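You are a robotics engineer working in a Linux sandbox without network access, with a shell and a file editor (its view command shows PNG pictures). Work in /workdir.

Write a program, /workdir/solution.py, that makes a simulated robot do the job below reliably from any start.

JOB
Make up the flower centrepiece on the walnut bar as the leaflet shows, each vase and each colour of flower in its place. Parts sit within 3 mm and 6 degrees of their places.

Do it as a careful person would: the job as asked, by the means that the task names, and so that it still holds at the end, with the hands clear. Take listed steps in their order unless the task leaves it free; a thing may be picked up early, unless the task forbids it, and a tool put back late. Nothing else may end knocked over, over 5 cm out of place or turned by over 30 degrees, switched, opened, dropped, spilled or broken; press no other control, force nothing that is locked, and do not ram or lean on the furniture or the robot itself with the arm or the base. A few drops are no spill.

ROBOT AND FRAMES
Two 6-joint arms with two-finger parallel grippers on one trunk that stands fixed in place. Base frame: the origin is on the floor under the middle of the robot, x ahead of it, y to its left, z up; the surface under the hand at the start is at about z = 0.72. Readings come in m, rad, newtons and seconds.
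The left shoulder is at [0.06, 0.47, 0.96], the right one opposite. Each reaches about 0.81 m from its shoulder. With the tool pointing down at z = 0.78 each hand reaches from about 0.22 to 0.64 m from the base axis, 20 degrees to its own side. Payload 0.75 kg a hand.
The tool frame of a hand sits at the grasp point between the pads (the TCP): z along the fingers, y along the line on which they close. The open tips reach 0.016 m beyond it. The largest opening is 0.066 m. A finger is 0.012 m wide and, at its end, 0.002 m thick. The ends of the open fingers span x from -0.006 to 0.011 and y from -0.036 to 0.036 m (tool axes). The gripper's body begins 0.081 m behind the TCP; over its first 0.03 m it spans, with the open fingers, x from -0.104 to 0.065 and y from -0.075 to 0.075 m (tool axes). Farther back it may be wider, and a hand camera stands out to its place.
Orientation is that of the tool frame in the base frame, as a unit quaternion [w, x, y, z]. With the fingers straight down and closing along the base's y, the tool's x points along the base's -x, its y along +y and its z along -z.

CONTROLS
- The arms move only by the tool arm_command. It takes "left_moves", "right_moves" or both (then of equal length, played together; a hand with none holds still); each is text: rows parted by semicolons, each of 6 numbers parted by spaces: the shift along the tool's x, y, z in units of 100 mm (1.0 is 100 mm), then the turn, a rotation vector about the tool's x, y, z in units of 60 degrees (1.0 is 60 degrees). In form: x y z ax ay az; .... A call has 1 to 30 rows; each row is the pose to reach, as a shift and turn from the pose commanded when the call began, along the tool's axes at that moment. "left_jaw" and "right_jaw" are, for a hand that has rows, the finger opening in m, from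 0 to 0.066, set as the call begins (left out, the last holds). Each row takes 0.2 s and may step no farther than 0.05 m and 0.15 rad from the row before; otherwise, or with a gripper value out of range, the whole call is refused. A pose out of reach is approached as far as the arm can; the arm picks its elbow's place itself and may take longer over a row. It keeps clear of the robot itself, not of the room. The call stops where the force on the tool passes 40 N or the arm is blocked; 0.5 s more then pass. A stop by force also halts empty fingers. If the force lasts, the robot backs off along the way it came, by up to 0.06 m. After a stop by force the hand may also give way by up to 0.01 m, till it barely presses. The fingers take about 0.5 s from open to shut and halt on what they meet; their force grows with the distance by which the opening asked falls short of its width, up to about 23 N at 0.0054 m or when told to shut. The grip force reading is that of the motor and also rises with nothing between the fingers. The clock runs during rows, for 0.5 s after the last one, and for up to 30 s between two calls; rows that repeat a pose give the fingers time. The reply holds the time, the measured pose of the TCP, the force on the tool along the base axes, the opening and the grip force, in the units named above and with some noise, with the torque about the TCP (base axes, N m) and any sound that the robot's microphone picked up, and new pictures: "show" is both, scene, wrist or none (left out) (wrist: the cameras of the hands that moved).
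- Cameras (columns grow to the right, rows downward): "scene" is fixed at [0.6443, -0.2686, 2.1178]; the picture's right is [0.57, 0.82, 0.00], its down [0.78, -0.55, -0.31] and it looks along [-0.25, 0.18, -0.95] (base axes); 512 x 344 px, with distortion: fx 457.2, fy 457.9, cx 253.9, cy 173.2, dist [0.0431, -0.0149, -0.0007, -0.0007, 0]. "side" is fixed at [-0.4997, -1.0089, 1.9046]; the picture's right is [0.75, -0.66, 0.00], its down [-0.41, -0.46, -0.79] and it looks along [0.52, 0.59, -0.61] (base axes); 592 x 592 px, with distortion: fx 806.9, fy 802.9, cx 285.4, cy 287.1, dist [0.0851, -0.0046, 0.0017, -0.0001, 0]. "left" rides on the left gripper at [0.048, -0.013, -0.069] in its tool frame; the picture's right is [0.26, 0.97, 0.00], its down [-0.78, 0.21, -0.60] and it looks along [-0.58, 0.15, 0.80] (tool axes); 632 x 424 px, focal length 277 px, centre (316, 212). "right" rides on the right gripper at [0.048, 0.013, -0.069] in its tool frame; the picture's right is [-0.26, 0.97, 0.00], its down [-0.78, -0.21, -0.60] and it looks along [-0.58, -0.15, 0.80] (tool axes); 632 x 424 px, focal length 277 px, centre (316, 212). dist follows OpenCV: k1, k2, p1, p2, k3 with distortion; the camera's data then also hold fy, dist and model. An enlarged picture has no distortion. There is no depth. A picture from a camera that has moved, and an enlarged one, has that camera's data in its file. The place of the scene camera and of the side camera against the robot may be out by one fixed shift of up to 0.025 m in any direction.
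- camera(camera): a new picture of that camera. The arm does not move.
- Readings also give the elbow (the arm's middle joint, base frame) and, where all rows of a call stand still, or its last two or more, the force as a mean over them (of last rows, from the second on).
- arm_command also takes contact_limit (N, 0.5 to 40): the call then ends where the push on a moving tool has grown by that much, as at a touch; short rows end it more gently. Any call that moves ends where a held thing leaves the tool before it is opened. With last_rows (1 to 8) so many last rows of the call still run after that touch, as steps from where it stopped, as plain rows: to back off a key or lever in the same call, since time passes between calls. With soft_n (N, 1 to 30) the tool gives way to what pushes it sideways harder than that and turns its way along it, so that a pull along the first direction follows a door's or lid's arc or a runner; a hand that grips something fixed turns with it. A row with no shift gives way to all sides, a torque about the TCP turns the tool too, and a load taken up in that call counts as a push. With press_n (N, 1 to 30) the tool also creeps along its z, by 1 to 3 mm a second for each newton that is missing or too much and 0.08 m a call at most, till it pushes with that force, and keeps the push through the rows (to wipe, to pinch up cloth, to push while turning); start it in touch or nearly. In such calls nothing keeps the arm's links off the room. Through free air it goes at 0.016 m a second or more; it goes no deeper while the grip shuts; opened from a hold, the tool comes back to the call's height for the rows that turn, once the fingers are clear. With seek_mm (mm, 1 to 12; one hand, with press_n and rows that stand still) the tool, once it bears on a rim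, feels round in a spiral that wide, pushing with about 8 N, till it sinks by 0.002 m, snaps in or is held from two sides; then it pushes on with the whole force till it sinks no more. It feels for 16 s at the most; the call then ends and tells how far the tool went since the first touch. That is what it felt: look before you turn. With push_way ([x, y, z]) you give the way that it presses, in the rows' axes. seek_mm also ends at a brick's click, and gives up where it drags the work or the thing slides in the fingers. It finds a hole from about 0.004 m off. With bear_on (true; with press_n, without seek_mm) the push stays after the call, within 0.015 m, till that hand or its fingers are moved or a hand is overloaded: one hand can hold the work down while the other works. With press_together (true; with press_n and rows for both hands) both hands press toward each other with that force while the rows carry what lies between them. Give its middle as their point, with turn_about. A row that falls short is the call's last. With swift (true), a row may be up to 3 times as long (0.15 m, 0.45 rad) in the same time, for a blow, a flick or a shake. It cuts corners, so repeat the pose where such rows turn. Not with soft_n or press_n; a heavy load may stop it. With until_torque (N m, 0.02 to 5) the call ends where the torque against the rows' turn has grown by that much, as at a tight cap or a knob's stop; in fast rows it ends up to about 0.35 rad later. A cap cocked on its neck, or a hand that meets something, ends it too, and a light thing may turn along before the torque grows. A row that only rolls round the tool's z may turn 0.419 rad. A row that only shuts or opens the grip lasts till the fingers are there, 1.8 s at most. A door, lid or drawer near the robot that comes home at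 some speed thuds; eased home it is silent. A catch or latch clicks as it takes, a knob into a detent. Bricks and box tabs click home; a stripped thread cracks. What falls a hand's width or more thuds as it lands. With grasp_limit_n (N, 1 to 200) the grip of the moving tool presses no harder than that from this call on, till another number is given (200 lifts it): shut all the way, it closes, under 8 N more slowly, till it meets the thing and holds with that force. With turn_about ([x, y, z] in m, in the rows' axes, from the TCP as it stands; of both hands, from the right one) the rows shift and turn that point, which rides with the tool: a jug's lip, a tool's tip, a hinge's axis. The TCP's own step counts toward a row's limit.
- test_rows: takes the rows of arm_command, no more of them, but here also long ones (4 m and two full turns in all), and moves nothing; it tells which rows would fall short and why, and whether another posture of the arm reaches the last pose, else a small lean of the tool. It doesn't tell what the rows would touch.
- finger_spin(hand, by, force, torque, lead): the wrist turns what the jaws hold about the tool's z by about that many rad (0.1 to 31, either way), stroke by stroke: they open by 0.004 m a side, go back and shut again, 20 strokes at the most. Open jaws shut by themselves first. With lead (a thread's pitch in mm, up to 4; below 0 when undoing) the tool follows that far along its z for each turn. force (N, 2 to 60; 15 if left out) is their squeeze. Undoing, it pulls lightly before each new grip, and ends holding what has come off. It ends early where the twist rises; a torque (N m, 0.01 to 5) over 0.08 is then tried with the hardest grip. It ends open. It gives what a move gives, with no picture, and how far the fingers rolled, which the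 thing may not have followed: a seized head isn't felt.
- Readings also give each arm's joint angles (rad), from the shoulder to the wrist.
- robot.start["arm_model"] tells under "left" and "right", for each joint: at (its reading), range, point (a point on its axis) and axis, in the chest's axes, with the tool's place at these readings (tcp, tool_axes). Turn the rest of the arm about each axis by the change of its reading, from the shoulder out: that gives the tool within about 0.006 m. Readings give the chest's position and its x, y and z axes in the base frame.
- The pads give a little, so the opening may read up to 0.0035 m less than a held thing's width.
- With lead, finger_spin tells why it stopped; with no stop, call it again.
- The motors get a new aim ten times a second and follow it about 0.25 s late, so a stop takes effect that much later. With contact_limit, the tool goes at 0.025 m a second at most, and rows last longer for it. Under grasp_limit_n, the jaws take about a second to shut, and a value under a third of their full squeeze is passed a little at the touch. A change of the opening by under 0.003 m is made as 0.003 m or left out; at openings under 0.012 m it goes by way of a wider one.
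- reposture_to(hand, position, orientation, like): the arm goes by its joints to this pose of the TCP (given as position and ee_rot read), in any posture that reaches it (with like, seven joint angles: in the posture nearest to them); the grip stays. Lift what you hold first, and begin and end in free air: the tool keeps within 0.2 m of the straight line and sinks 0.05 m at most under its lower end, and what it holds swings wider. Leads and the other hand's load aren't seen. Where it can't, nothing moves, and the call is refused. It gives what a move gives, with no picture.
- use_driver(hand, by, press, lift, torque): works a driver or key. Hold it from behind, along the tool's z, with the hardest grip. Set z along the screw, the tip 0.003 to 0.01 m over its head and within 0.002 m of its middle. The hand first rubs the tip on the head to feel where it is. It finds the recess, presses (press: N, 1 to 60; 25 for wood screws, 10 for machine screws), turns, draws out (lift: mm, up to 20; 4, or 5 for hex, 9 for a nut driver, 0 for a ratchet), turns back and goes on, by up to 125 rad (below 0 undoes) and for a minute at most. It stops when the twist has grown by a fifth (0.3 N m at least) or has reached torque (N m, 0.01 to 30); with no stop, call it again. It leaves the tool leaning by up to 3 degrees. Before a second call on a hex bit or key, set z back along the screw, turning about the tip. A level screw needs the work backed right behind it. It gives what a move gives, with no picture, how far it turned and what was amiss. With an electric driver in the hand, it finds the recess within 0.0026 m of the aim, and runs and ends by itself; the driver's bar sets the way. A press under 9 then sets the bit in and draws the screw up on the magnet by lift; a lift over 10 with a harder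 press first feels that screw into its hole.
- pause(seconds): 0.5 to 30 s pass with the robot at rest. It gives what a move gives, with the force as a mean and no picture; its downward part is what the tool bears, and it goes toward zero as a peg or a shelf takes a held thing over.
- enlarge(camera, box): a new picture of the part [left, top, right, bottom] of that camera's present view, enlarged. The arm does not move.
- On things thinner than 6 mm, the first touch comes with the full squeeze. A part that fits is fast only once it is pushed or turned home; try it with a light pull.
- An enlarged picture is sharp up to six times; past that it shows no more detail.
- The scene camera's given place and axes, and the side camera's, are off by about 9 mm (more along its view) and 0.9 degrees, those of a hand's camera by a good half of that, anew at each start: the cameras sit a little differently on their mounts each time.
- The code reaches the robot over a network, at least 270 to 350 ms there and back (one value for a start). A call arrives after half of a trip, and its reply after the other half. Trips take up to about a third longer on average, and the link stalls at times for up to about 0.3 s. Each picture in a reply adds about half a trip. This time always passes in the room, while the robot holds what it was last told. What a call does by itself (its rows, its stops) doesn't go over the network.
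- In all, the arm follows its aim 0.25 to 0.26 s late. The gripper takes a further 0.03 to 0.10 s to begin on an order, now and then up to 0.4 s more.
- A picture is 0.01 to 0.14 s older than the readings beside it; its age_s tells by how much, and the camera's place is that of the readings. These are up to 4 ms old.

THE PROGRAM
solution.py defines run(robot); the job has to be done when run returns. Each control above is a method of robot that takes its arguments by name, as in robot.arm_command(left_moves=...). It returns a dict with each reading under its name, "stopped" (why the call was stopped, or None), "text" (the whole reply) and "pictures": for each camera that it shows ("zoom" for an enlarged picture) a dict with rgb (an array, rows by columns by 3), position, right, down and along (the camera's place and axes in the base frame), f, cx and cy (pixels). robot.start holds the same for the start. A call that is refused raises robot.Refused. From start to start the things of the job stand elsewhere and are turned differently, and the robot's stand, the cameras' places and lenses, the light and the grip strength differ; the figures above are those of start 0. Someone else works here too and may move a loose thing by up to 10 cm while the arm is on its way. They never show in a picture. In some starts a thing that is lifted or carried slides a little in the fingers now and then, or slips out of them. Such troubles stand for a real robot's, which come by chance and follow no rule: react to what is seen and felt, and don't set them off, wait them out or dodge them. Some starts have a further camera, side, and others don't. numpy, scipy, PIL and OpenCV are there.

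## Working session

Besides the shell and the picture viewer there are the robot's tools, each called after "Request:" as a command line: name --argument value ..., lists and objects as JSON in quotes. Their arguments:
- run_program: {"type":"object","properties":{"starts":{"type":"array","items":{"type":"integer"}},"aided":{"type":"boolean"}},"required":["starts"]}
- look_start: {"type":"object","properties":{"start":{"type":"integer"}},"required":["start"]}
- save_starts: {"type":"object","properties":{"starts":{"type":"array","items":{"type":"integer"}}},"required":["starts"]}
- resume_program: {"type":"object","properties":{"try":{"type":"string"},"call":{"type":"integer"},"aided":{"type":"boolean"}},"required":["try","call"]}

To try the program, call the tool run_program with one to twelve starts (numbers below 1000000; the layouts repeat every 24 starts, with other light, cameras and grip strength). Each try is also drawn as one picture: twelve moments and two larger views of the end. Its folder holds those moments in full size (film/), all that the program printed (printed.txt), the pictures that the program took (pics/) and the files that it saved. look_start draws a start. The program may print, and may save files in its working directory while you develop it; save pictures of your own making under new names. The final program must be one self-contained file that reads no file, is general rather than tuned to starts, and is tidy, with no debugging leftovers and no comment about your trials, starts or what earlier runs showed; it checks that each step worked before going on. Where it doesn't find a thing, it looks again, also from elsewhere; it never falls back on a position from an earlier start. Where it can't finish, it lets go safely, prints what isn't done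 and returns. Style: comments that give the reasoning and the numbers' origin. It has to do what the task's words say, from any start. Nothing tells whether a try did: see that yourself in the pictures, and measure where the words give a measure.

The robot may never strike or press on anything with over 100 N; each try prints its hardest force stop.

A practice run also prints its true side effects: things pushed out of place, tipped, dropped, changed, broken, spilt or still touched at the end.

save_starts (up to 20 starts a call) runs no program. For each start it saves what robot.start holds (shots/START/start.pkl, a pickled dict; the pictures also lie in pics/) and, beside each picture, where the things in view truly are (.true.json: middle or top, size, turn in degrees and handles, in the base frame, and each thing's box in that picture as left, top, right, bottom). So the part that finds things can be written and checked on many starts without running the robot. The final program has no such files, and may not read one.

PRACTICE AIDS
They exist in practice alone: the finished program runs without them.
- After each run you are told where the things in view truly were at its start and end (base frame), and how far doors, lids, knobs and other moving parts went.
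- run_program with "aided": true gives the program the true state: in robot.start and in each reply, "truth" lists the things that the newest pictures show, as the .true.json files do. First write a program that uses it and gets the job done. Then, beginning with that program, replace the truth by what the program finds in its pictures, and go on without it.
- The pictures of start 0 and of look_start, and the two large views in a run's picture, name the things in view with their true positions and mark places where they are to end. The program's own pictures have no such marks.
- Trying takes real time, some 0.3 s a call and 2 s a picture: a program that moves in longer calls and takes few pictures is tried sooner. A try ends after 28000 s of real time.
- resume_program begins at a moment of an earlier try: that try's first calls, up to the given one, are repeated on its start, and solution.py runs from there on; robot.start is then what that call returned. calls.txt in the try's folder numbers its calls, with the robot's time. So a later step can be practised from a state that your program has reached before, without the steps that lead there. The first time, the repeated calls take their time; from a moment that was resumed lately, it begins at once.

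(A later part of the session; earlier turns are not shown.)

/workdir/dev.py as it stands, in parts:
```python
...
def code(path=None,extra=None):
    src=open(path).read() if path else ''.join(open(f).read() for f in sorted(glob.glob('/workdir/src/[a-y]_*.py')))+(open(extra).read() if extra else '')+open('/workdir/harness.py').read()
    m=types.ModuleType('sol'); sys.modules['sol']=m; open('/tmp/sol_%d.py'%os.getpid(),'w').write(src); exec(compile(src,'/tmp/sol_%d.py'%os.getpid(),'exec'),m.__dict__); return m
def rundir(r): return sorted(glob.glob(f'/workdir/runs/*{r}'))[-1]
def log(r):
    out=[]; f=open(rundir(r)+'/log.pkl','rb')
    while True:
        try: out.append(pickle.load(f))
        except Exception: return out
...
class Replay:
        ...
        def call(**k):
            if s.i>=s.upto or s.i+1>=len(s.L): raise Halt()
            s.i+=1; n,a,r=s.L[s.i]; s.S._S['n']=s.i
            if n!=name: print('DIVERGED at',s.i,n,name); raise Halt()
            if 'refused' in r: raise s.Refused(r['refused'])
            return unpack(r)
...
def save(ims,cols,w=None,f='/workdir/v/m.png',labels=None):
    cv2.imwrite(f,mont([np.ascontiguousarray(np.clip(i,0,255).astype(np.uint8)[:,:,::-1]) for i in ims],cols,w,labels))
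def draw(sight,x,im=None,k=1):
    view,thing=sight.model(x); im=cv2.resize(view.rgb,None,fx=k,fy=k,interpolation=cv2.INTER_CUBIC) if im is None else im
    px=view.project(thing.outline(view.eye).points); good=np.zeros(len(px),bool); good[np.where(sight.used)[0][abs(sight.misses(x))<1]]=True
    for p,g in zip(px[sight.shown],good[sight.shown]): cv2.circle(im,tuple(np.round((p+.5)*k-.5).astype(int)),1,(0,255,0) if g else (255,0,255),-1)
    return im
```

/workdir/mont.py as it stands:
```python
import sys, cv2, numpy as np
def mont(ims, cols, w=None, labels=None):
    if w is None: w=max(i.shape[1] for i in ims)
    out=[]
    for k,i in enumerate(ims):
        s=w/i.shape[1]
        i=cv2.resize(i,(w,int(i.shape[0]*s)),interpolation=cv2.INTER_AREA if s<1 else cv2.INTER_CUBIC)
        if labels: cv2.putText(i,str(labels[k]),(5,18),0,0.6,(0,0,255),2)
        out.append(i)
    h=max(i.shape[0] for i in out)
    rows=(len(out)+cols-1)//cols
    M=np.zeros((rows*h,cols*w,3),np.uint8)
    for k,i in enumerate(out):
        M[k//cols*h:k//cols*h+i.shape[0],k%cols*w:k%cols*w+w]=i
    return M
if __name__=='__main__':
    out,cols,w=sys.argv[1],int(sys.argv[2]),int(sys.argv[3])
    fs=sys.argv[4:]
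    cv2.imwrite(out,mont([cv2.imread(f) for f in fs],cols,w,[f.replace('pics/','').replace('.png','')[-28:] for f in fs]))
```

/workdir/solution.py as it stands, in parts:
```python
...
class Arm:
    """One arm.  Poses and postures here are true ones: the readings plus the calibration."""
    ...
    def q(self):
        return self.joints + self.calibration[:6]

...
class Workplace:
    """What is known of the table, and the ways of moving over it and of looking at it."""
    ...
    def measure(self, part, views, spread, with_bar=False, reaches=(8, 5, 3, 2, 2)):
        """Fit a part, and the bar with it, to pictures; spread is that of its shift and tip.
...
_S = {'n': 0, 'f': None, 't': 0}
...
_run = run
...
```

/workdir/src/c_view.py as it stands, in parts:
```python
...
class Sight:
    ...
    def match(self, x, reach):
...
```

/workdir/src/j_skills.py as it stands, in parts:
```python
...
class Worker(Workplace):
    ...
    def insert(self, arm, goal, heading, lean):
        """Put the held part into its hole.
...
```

View /workdir/v/m.png

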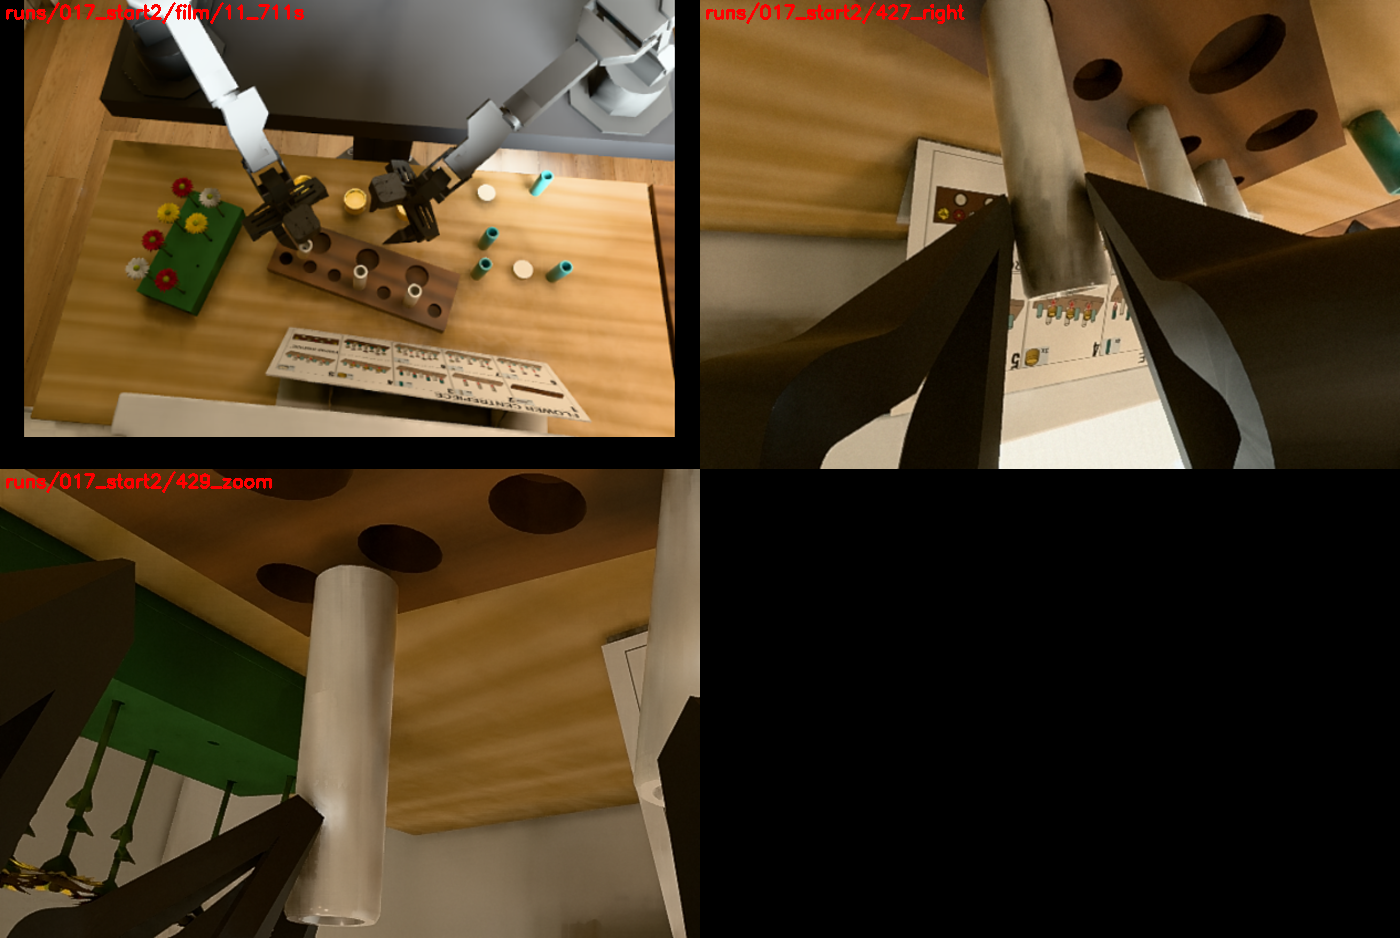

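```bash
cd /workdir && cat > ex/txt.py <<'E'
import sys; sys.path.insert(0,'/workdir')
import dev,glob,re
for d in sorted(glob.glob('/workdir/runs/%s*'%sys.argv[1])):
    L=dev.log(d.split('/')[-1]); o=[]
    for i,(n,k,r) in enumerate(L):
        if n in('arm_command','reposture_to','pause') and 'text' in r:
            x=[l for l in r['text'].splitlines() if not re.match(r'(time|left_|right_|chest|It is|picture|Pict)',l) and l.strip()]
            if x: o.append((i,' '.join(x)[:int(sys.argv[2]) if len(sys.argv)>2 else 200]))
    print(d.split('_')[-1],len(o)); [print('  ',*a) for a in o[:8]]
E
python3 ex/txt.py 017
```

```text
start0 344
   4 left joints allow a turn about the tool's z of: [1.571, -4.363]
   5 left joints allow a turn about the tool's z of: [1.571, -4.363]
   6 left joints allow a turn about the tool's z of: [2.094, -3.84]
   7 left joints allow a turn about the tool's z of: [2.094, -3.84]
   8 left joints allow a turn about the tool's z of: [2.618, -3.316]
   9 left joints allow a turn about the tool's z of: [2.618, -3.316]
   10 left joints allow a turn about the tool's z of: [2.618, -3.491]
   11 left joints allow a turn about the tool's z of: [2.618, -3.491]
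start1 208
   4 left joints allow a turn about the tool's z of: [1.222, -4.712]
   5 left joints allow a turn about the tool's z of: [1.222, -4.712]
   6 left joints allow a turn about the tool's z of: [1.396, -4.538]
   7 left joints allow a turn about the tool's z of: [1.396, -4.538]
   8 left joints allow a turn about the tool's z of: [1.745, -4.189]
   9 left joints allow a turn about the tool's z of: [1.745, -4.189]
   10 left joints allow a turn about the tool's z of: [2.443, -3.491]
   11 left joints allow a turn about the tool's z of: [2.443, -3.491]
start2 334
   4 left joints allow a turn about the tool's z of: [1.571, -4.363]
   5 left joints allow a turn about the tool's z of: [1.571, -4.363]
   6 left joints allow a turn about the tool's z of: [2.094, -4.014]
   7 left joints allow a turn about the tool's z of: [2.094, -4.014]
   8 left joints allow a turn about the tool's z of: [2.618, -3.316]
   9 left joints allow a turn about the tool's z of: [2.618, -3.316]
   10 left joints allow a turn about the tool's z of: [2.443, -3.491]
   11 left joints allow a turn about the tool's z of: [2.443, -3.491]
start22 43
   4 left joints allow a turn about the tool's z of: [2.793, -3.316]
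   5 left joints allow a turn about the tool's z of: [2.793, -3.316]
   6 left joints allow a turn about the tool's z of: [2.793, -3.142]
   7 left joints allow a turn about the tool's z of: [2.793, -3.142]
   8 left joints allow a turn about the tool's z of: [1.92, -4.189]
   9 left joints allow a turn about the tool's z of: [1.92, -4.189]
   10 left joints allow a turn about the tool's z of: [1.571, -4.363]
   11 left joints allow a turn about the tool's z of: [1.571, -4.363]
start7 547
   4 left joints allow a turn about the tool's z of: [1.745, -4.189]
   5 left joints allow a turn about the tool's z of: [1.745, -4.189]
   6 left joints allow a turn about the tool's z of: [1.745, -4.189]
   7 left joints allow a turn about the tool's z of: [1.745, -4.189]
   8 left joints allow a turn about the tool's z of: [1.396, -4.712]
   9 left joints allow a turn about the tool's z of: [1.396, -4.712]
   10 left joints allow a turn about the tool's z of: [2.269, -3.84]
   11 left joints allow a turn about the tool's z of: [2.269, -3.84]
start8 551
   4 left joints allow a turn about the tool's z of: [1.571, -4.363]
   5 left joints allow a turn about the tool's z of: [1.571, -4.363]
   6 left joints allow a turn about the tool's z of: [1.396, -4.712]
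   7 left joints allow a turn about the tool's z of: [1.396, -4.712]
   8 left joints allow a turn about the tool's z of: [2.094, -4.014]
   9 left joints allow a turn about the tool's z of: [2.094, -4.014]
   10 left joints allow a turn about the tool's z of: [2.618, -3.491]
   11 left joints allow a turn about the tool's z of: [2.618, -3.491]
```

```bash
cd /workdir && sed -i 's/(time|left_|right_|chest/(time|left joints|right joints|left_|right_|chest/' ex/txt.py && python3 ex/txt.py 017 230; cat > ex/r2.py <<'E'
import sys; sys.path.insert(0,'/workdir')
import dev,numpy as np,os
r=sys.argv[1]
S=dev.code(path=dev.rundir(r)+'/solution.py'); L=dev.log(r); R=dev.Replay(L,S,int(sys.argv[2]))
os.chdir('/tmp'); S._S['f']=open('/tmp/n.txt','w')
f0=S.Arm.follow; last={}
def f(s,path,*x,**k):
    q0=s.q; rep=f0(s,path,*x,**k); e=s.q-path[-1]
    if k.get('free',True) and abs(e).max()>float(sys.argv[3]): P=np.array(path); print(R.i,s.side[0],len(path),'q',s.q.round(2),'err',(1e3*e).round(0),'trim',(1e3*s.trim[:,0]).round(0),'min',P.min(0)[[2,4]].round(2),'maxstep',abs(np.diff(np.vstack([q0,P]),axis=0)).max().round(2))
    return rep
S.Arm.follow=f
try: S._run(R)
except dev.Halt: pass
E
python3 ex/r2.py 017_start2 203 .02
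```

```text
start0 1
   462 stopped in row 4 (right hand): the held thing left the tool; the commanded pose is now the measured one
start1 0
start2 1
   160 right hand out of reach, approached as far as the arm can: row 8 (row 8: the arm would meet the robot's body; short by 0.017 m and 0.0 rad)
start22 0
start7 0
start8 2
   139 right hand out of reach, approached as far as the arm can: row 13 (row 13: the arm would meet the robot's body; short by 0.005 m and 0.0 rad)
   416 right hand out of reach, approached as far as the arm can: row 10 (row 10: the arm would meet the robot's body; short by 0.023 m and 0.0 rad)
41 r 10 q [ 1.34  0.84  0.57 -0.5   1.81  1.68] err [ -1. -10.  23.  -6. -10.   5.] trim [  0.  -8.  14.  -1. -10.  -1.] min [0.55 1.09] maxstep 0.17
45 r 24 q [-0.11 -0.67  2.    0.    1.71 -0.  ] err [  3.  11. -21.  -1.  13.  11.] trim [ 0. -1.  5. -2. -2.  1.] min [0.7  1.49] maxstep 0.1
114 l 3 q [-0.97  0.9   1.08  0.81  0.5  -1.02] err [ -2.  -2.  -4. -18.   3.  26.] trim [  0.   6.   2. -12.   5.   7.] min [1.07 0.5 ] maxstep 0.03
160 r 40 q [ 1.71  0.4   2.   -1.11  0.96  2.17] err [   7.  -91.   -4.   66.   38. -124.] trim [  0. -18.  -4.  13.  16.  -9.] min [1.57 0.92] maxstep 0.12
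170 r 29 q [-0.11 -0.62  1.88 -0.01  1.79 -0.01] err [   1.   56. -146.  -12.  100.    7.] trim [  0.  -3. -19.   4.  32.  -4.] min [2.   0.96] maxstep 0.13
179 r 20 q [1.16 0.24 1.89 0.   0.66 0.01] err [  0. -52. -22.   3.  69.   6.] trim [  0. -18. -36.   7.  40.   1.] min [1.88 0.59] maxstep 0.12
181 r 9 q [ 1.15  0.33  1.78 -0.01  0.8  -0.01] err [ -1. -39.   1. -10.  63. -11.] trim [  0. -33. -36.   2.  40.  -6.] min [1.78 0.66] maxstep 0.04
183 r 1 q [ 1.16  0.36  1.78 -0.01  0.77  0.01] err [  1. -30.   1.  -7.  59.  10.] trim [  0. -40. -35.  -3.  40.   0.] min [1.78 0.71] maxstep 0.09
184 r 1 q [ 1.16  0.37  1.78  0.01  0.76 -0.01] err [  0. -26.   2.   6.  48.  -4.] trim [  0. -40. -35.   1.  40.  -2.] min [1.78 0.71] maxstep 0.06
185 r 1 q [ 1.15  0.38  1.76  0.01  0.81 -0.  ] err [ -1. -24.   9.  -2.  53.   2.] trim [  0. -40. -29.   1.  40.  -2.] min [1.75 0.76] maxstep 0.04
186 r 10 q [ 1.16  0.47  1.76 -0.    0.66  0.  ] err [  3. -31.   8.  -6.  43.   7.] trim [  0. -40. -22.  -3.  40.   3.] min [1.75 0.62] maxstep 0.02
187 r 1 q [ 1.16  0.48  1.76  0.    0.66 -0.01] err [  3. -28.   7.   1.  43.  -4.] trim [  0. -40. -18.  -3.  40.   1.] min [1.75 0.62] maxstep 0.04
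188 r 1 q [ 1.16  0.48  1.75  0.    0.67 -0.01] err [  1. -26.  -3.   0.  47.  -5.] trim [  0. -40. -20.  -2.  40.  -2.] min [1.75 0.62] maxstep 0.04
189 r 1 q [ 1.16  0.48  1.75  0.    0.67 -0.01] err [  0. -25.  -3.  -1.  48.  -4.] trim [  0. -40. -21.  -2.  40.  -4.] min [1.75 0.62] maxstep 0.05
190 r 1 q [ 1.16  0.49  1.73  0.01  0.72 -0.  ] err [ -0. -25.   0.   4.  51.   2.] trim [  0. -40. -21.  -2.  40.  -4.] min [1.73 0.67] maxstep 0.04
191 r 1 q [ 1.16  0.49  1.76  0.    0.66 -0.  ] err [  1. -13.   3.   1.  43.   1.] trim [  0. -40. -20.  -2.  40.  -4.] min [1.75 0.62] maxstep 0.1
192 r 1 q [ 1.16  0.49  1.75  0.01  0.67 -0.01] err [ -0. -13.  -0.   3.  48.  -6.] trim [  0. -40. -20.  -0.  40.  -7.] min [1.75 0.62] maxstep 0.04
194 r 4 q [ 1.15  0.44  1.74 -0.    0.76  0.  ] err [ -0. -28.  -9.   0.  64.   0.] trim [  0. -40. -25.  -0.  40.  -7.] min [1.75 0.67] maxstep 0.01
195 r 13 q [ 0.67  0.61  1.3  -0.01  1.15  0.01] err [ -4.  -3. -19.  -0.  59.  10.] trim [  0. -40. -40.  -1.  40.   1.] min [1.31 0.8 ] maxstep 0.09
201 r 7 q [ 0.67  0.63  1.35 -0.01  1.1   0.  ] err [ 0. -6. -1. -2. 55. -2.] trim [  0. -40. -40.  -2.  40.   0.] min [1.3  1.05] maxstep 0.02
```

```bash
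cd /workdir && cat > ex/ms.py <<'E'
"""ms.py run call.. : overlays of measure() at these calls, replayed with the run's own code"""
import sys; sys.path.insert(0,'/workdir')
import dev,numpy as np,os,cv2
r=sys.argv[1]; C=list(map(int,sys.argv[2:]))
S=dev.code(path=dev.rundir(r)+'/solution.py'); L=dev.log(r); R=dev.Replay(L,S,max(C))
os.chdir('/tmp'); S._S['f']=open('/tmp/n.txt','w'); ims=[]; labels=[]
m0=S.Workplace.measure
def m(s,part,views,*a,**k):
    try: return m0(s,part,views,*a,**k)
    finally:
        if R.i in C:
            sights,x=s.last
            for i in range(len(views)):
                im=None
                for sg in sights[i::len(views)]: im=dev.draw(sg,x,im,2)
                ims.append(im); labels.append(R.i)
S.Workplace.measure=m
try: S._run(R)
except (dev.Halt,RuntimeError): pass
dev.save(ims,int(os.environ.get('C',2)),int(os.environ.get('W',780)),labels=labels)
E
grep -v -e way -e watch runs/017_start0/notes.txt | sed -n '/plan cup None 7/,/Traceb/p' | cut -c1-150;  grep -v -e way -e watch runs/017_start7/notes.txt | sed -n '/plan tealight None 7/,/Traceb/p' | head -48| cut -c1-150
```

```text
[416 988s] === plan cup None 7 best 0.9721 direct 0.9721 relay 0
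[418 1000s] measure cup [[109, 144]] [ 0.6 -2.  -1.1  0.  -0.1]
[418 1000s] locate [ 0.6 -1.  -1.1] 0.7569
[418 1000s] take cup left [ 15. -64.] 0.0290 1.1000
[420 1004s] measure cup [[104, 144]] [ 0.1 -0.8 -0.6  0.1 -0. ]
[420 1004s] locate [ 0.1  0.2 -0.6] 0.7222
[423 1010s] shut [-1.2  0.8  0.2] 0.0452
[430 1028s] measure cup [[118, 131], [54, 65], [45, 47], [84, 88]] [  0.3   0.4   2.6 -16.1   7.6  -0.5   0.1   0.4]
[430 1028s] insert cup 7 left 0.0750 [-0.86  0.78  1.24  0.14  0.97 -0.53]
[434 1034s] measure cup [[112, 130], [50, 63], [33, 35], [70, 74]] [ 0.   0.1 -0.6 12.8 -3.1 -0.  -0.  -0.9]
[436 1037s] home [-2.3  0.   5.5] [4.3 0.3]
[437 1041s] slid [ 0.5  0.3 -7.9] [5.2 0.4]
[438 1043s] upright [ 0.9  0.5 -9.2] [-0.3  0. ]
[441 1046s] measure cup [[84, 102], [41, 46], [30, 39], [56, 74]] [ -0.3  -0.1   0.    0.1 -15.1  -0.1   0.2  -0.7]
[441 1046s] seen [ 0.6  0.2 -9.1] [ 0.4 -0.5]
[441 1046s] inserted cup 7 0
[446 1054s] measure cup [[94, 107], [55, 102], [46, 47], [70, 73]] [  1.7  -0.7  -1.  -58.5  -8.3   0.   -0.3  -0.6]
[446 1054s] END cup 7 [ 2.7 -0.5 -1. ] [-3.3 -0.5] 0.7129
[451 1068s] survey False Counter({'red': 3, 'tealight': 3, 'white': 2, 'yellow': 2, 'cup': 2})
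[451 1068s] === plan cup None 8 best 0.9402 direct 0.9402 relay 0
[453 1081s] measure cup [[112, 144]] [ 0.1 -1.8 -0.5 -0.4  0.5]
[453 1081s] locate [-0.9  0.2 -0.5] 0.7778
[453 1081s] take cup right [ 30. -53.] 0.0290 1.0219
[455 1085s] measure cup [[107, 144]] [ 0.8 -1.2 -0.4 -0.3  0.3]
[455 1085s] locate [-0.2 -0.2 -0.4] 0.7431
[461 1095s] shut [-1.   0.5 -0.9] 0.0455
[462 1097s] STOP right time: 1096.6
left_position: [0.2327, 0.4944, 1.1053]
left_ee_rot: [0.064, -0.003, 0.998, 0.025]
left_force: [0.6, -0.7, -0.5]
left_wrist_torque: [-0.02, 0.02, 0.0]
left_grip_width: 0.0534
left_grasp_force: 0.1
left_joint angles: [-0.094, -0.682, 0.0, 2.007, -0.04, 1.684, -0.094]
left_elbow: [-0.082, 0.457, 1.2302]
right_position: [0.3349, -0.22, 0.7762]
right_ee_rot: [0.247, 0.426, 0.861, -0.131]
right_force: [1.4, 1.4, -1.6]
right_wrist_torque: [0.0, 0.01, -0.01]
right_grip_width: 0.0
right_grasp_force: 17.0
right_joint angles: [1.009, 0.571, 0.0, 1.901, -0.63, 1.004, 2.361]
right_elbow: [0.1731, -0.29, 1.18]
right joints allow a turn about the tool's z of: [0.698, -5.411]
chest position: [0.0001, 0.0001, 0.96]
chest axes: [[1.0, 0.0, 0.0], [0.0, 1.0, 0.0], [0.0, 0.0, 1.0]]
stopped in row 4 (right hand): the held thing left the tool; the commanded pose is now the measured one
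[462 1097s] SETBACK the right arm stopped: stopped in row 4 (right hand): the held thing left the tool; the commanded pose is now the measured one
[462 1097s] Traceback (most recent call last):
[609 1304s] === plan tealight None 7 best 0.3657 direct 0.3657 relay 0
[611 1315s] measure tealight [[53, 57]] [-0.8  1.2  0.9  0.   0.1]
[611 1315s] locate [0.2 0.2 0.9] 0.9298
[611 1315s] take tealight left [ 30. -96.] 0.0130 0.9317
[613 1320s] measure tealight [[52, 57]] [-0.2  4.2  0.9  0.   0.4]
[613 1320s] locate [-0.2  0.2  0.9] 0.9123
[618 1328s] shut [-1.5 -1.1  0.1] 0.0366
[625 1348s] measure tealight [[29, 42], [31, 38], [41, 42], [28, 33]] [  1.4  -0.    0.6 -66.3  -0.7  -0.4   0.5  -0.1]
[625 1348s] insert tealight 7 left 0.0700 [-0.64  0.97  0.93  0.    0.8  -0.  ]
[629 1353s] measure tealight [[33, 41], [32, 38], [49, 50], [25, 35]] [-0.1 -0.3  0.1 -9.3  3.1  0.1 -0.   0.2]
[630 1355s] home [-1.9 -0.4  5. ] [ 3.8 -0. ]
[631 1359s] slid [ 2.5  0.1 -3.2] [3.8 0. ]
[632 1361s] upright [-0.6 -1.2 -0.8] [-0.5  0.1]
[635 1363s] measure tealight [[21, 22], [15, 17], [53, 54], [28, 36]] [ 0.2  0.1  1.  51.2  3.1  0.1  0.2  1. ]
[635 1363s] seen [-0.9 -1.6  0.2] [1.8 2.1]
[640 1370s] measure tealight [[32, 41], [28, 36], [55, 56], [30, 35]] [ -0.3  -0.2  -0.9 -40.8   7.6  -0.1  -0.2  -0.1]
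[647 1378s] home [-3.3  0.2  6.6] [4.2 0.1]
[648 1382s] slid [ 2.2 -0.1 -3.8] [ 4.5 -0. ]
[649 1385s] upright [ 1.3 -0.9 -3.3] [-0.   0.1]
[652 1387s] measure tealight [[18, 19], [12, 13], [50, 50], [30, 37]] [ 0.3 -0.4  0.9 28.3 -8.1  0.3  0.3  0.3]
[652 1387s] seen [ 1.2 -1.5 -2.4] [1.6 0.7]
[652 1387s] inserted tealight 7 1
[657 1395s] measure tealight [[29, 31], [28, 29], [68, 70], [35, 40]] [ 0.9  0.6  0.7 -0.5 -0.6 -0.3 -0.   0.4]
[657 1395s] END tealight 7 [0.9 0.6 0.7] [-0. -0.] 0.9500
[662 1409s] survey False Counter({'red': 3, 'white': 2, 'yellow': 2, 'tealight': 2})
[662 1409s] === plan tealight None 8 best 0.3282 direct 0.2631 relay 0
[664 1420s] measure tealight [[44, 57]] [-0.2 -0.2  0.8 -0.  -0.1]
[664 1420s] locate [0.8 0.8 0.8] 0.7719
[664 1420s] take tealight left [46. 57.] 0.0130 0.9076
[666 1425s] measure tealight [[48, 57]] [-1.5 -1.2  0.4 -0.2  0. ]
[666 1425s] locate [1.5 2.8 0.4] 0.8421
[670 1432s] shut [-1.5  0.6  1. ] 0.0363
[679 1457s] measure tealight [[24, 42], [15, 39], [40, 47], [39, 43]] [ -0.5   0.8   0.7 -20.9  18.6   0.7   1.4  -0.8]
[679 1457s] measure tealight [[40, 45], [23, 38], [39, 45], [39, 44]] [  0.4   0.5   0.9 -16.  -25.3   0.3   1.9  -0.6]
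[679 1457s] insert tealight 8 left 0.0700 [-0.71  1.06  0.87 -0.37  0.54  0.51]
[683 1464s] measure tealight [[34, 43], [22, 36], [36, 41], [39, 45]] [ 0.2 -0.3  0.4 -5.   4.  -0.  -0.2 -0.1]
[686 1468s] home [-1.8 -0.1  6.5] [ 3.8 -0.4]
[687 1472s] slid [ 4.4 -1.8 -0.5] [ 3.2 -0.5]
[692 1478s] measure tealight [[37, 42], [22, 35], [39, 44], [35, 41]] [-0.1  0.2  0.  18.3  9.8  0.2  0.2  0.2]
[694 1481s] home [-2.2  0.   5.3] [4.  0.1]
[695 1485s] slid [ 4.6 -2.8 -0.6] [ 3.3 -0. ]
[700 1491s] measure tealight [[37, 44], [25, 35], [38, 42], [35, 41]] [ 0.   0.2 -0.1  2.8  2.4 -0.   0.1 -0. ]
[704 1496s] home [-2.   0.4  6.6] [3.9 0. ]
[705 1500s] slid [ 4.6 -1.9 -0.3] [3.1 0.3]
[710 1506s] measure tealight [[37, 43], [22, 34], [37, 42], [37, 42]] [-0.1 -0.2  0.   0.2  0.2  0.1  0.5  0.3]
[710 1506s] home [-1.7  0.4  6.5] [ 3.8 -0.1]
[711 1511s] slid [ 4.5 -2.3 -0.7] [ 3.3 -0.1]
[716 1516s] measure tealight [[38, 44], [27, 35], [38, 43], [36, 41]] [ 0.  -0.  -0.  -1.  -1.1 -0.   0.1  0.3]
```

```bash
cd /workdir && ls && wc -l src/*.py && cat build.py
```

```text
build.py
dev.py
ex
harness.py
mont.py
pics
runs
shots
solution.py
src
start0
stats.py
v
   79 src/a_head.py
  264 src/b_arm.py
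  183 src/c_view.py
  112 src/d_things.py
  152 src/e_parts.py
   90 src/f_calib.py
  170 src/g_survey.py
  117 src/h_plan.py
  160 src/i_table.py
  192 src/j_skills.py
  179 src/k_job.py
 1698 total
import glob,sys,re
src=''.join(open(f).read() for f in sorted(glob.glob('/workdir/src/[a-y]_*.py')))
mode=sys.argv[1] if len(sys.argv)>1 else 'dev'
if mode=='final':
    src=''.join(l for l in src.splitlines(True) if not l.rstrip().endswith('#DBG'))
else:
    if len(sys.argv)>2: src+=open(sys.argv[2]).read()
    src+=open('/workdir/harness.py').read()
compile(src,'solution.py','exec')
open('/workdir/solution.py','w').write(src); print(len(src.splitlines()),'lines')
```

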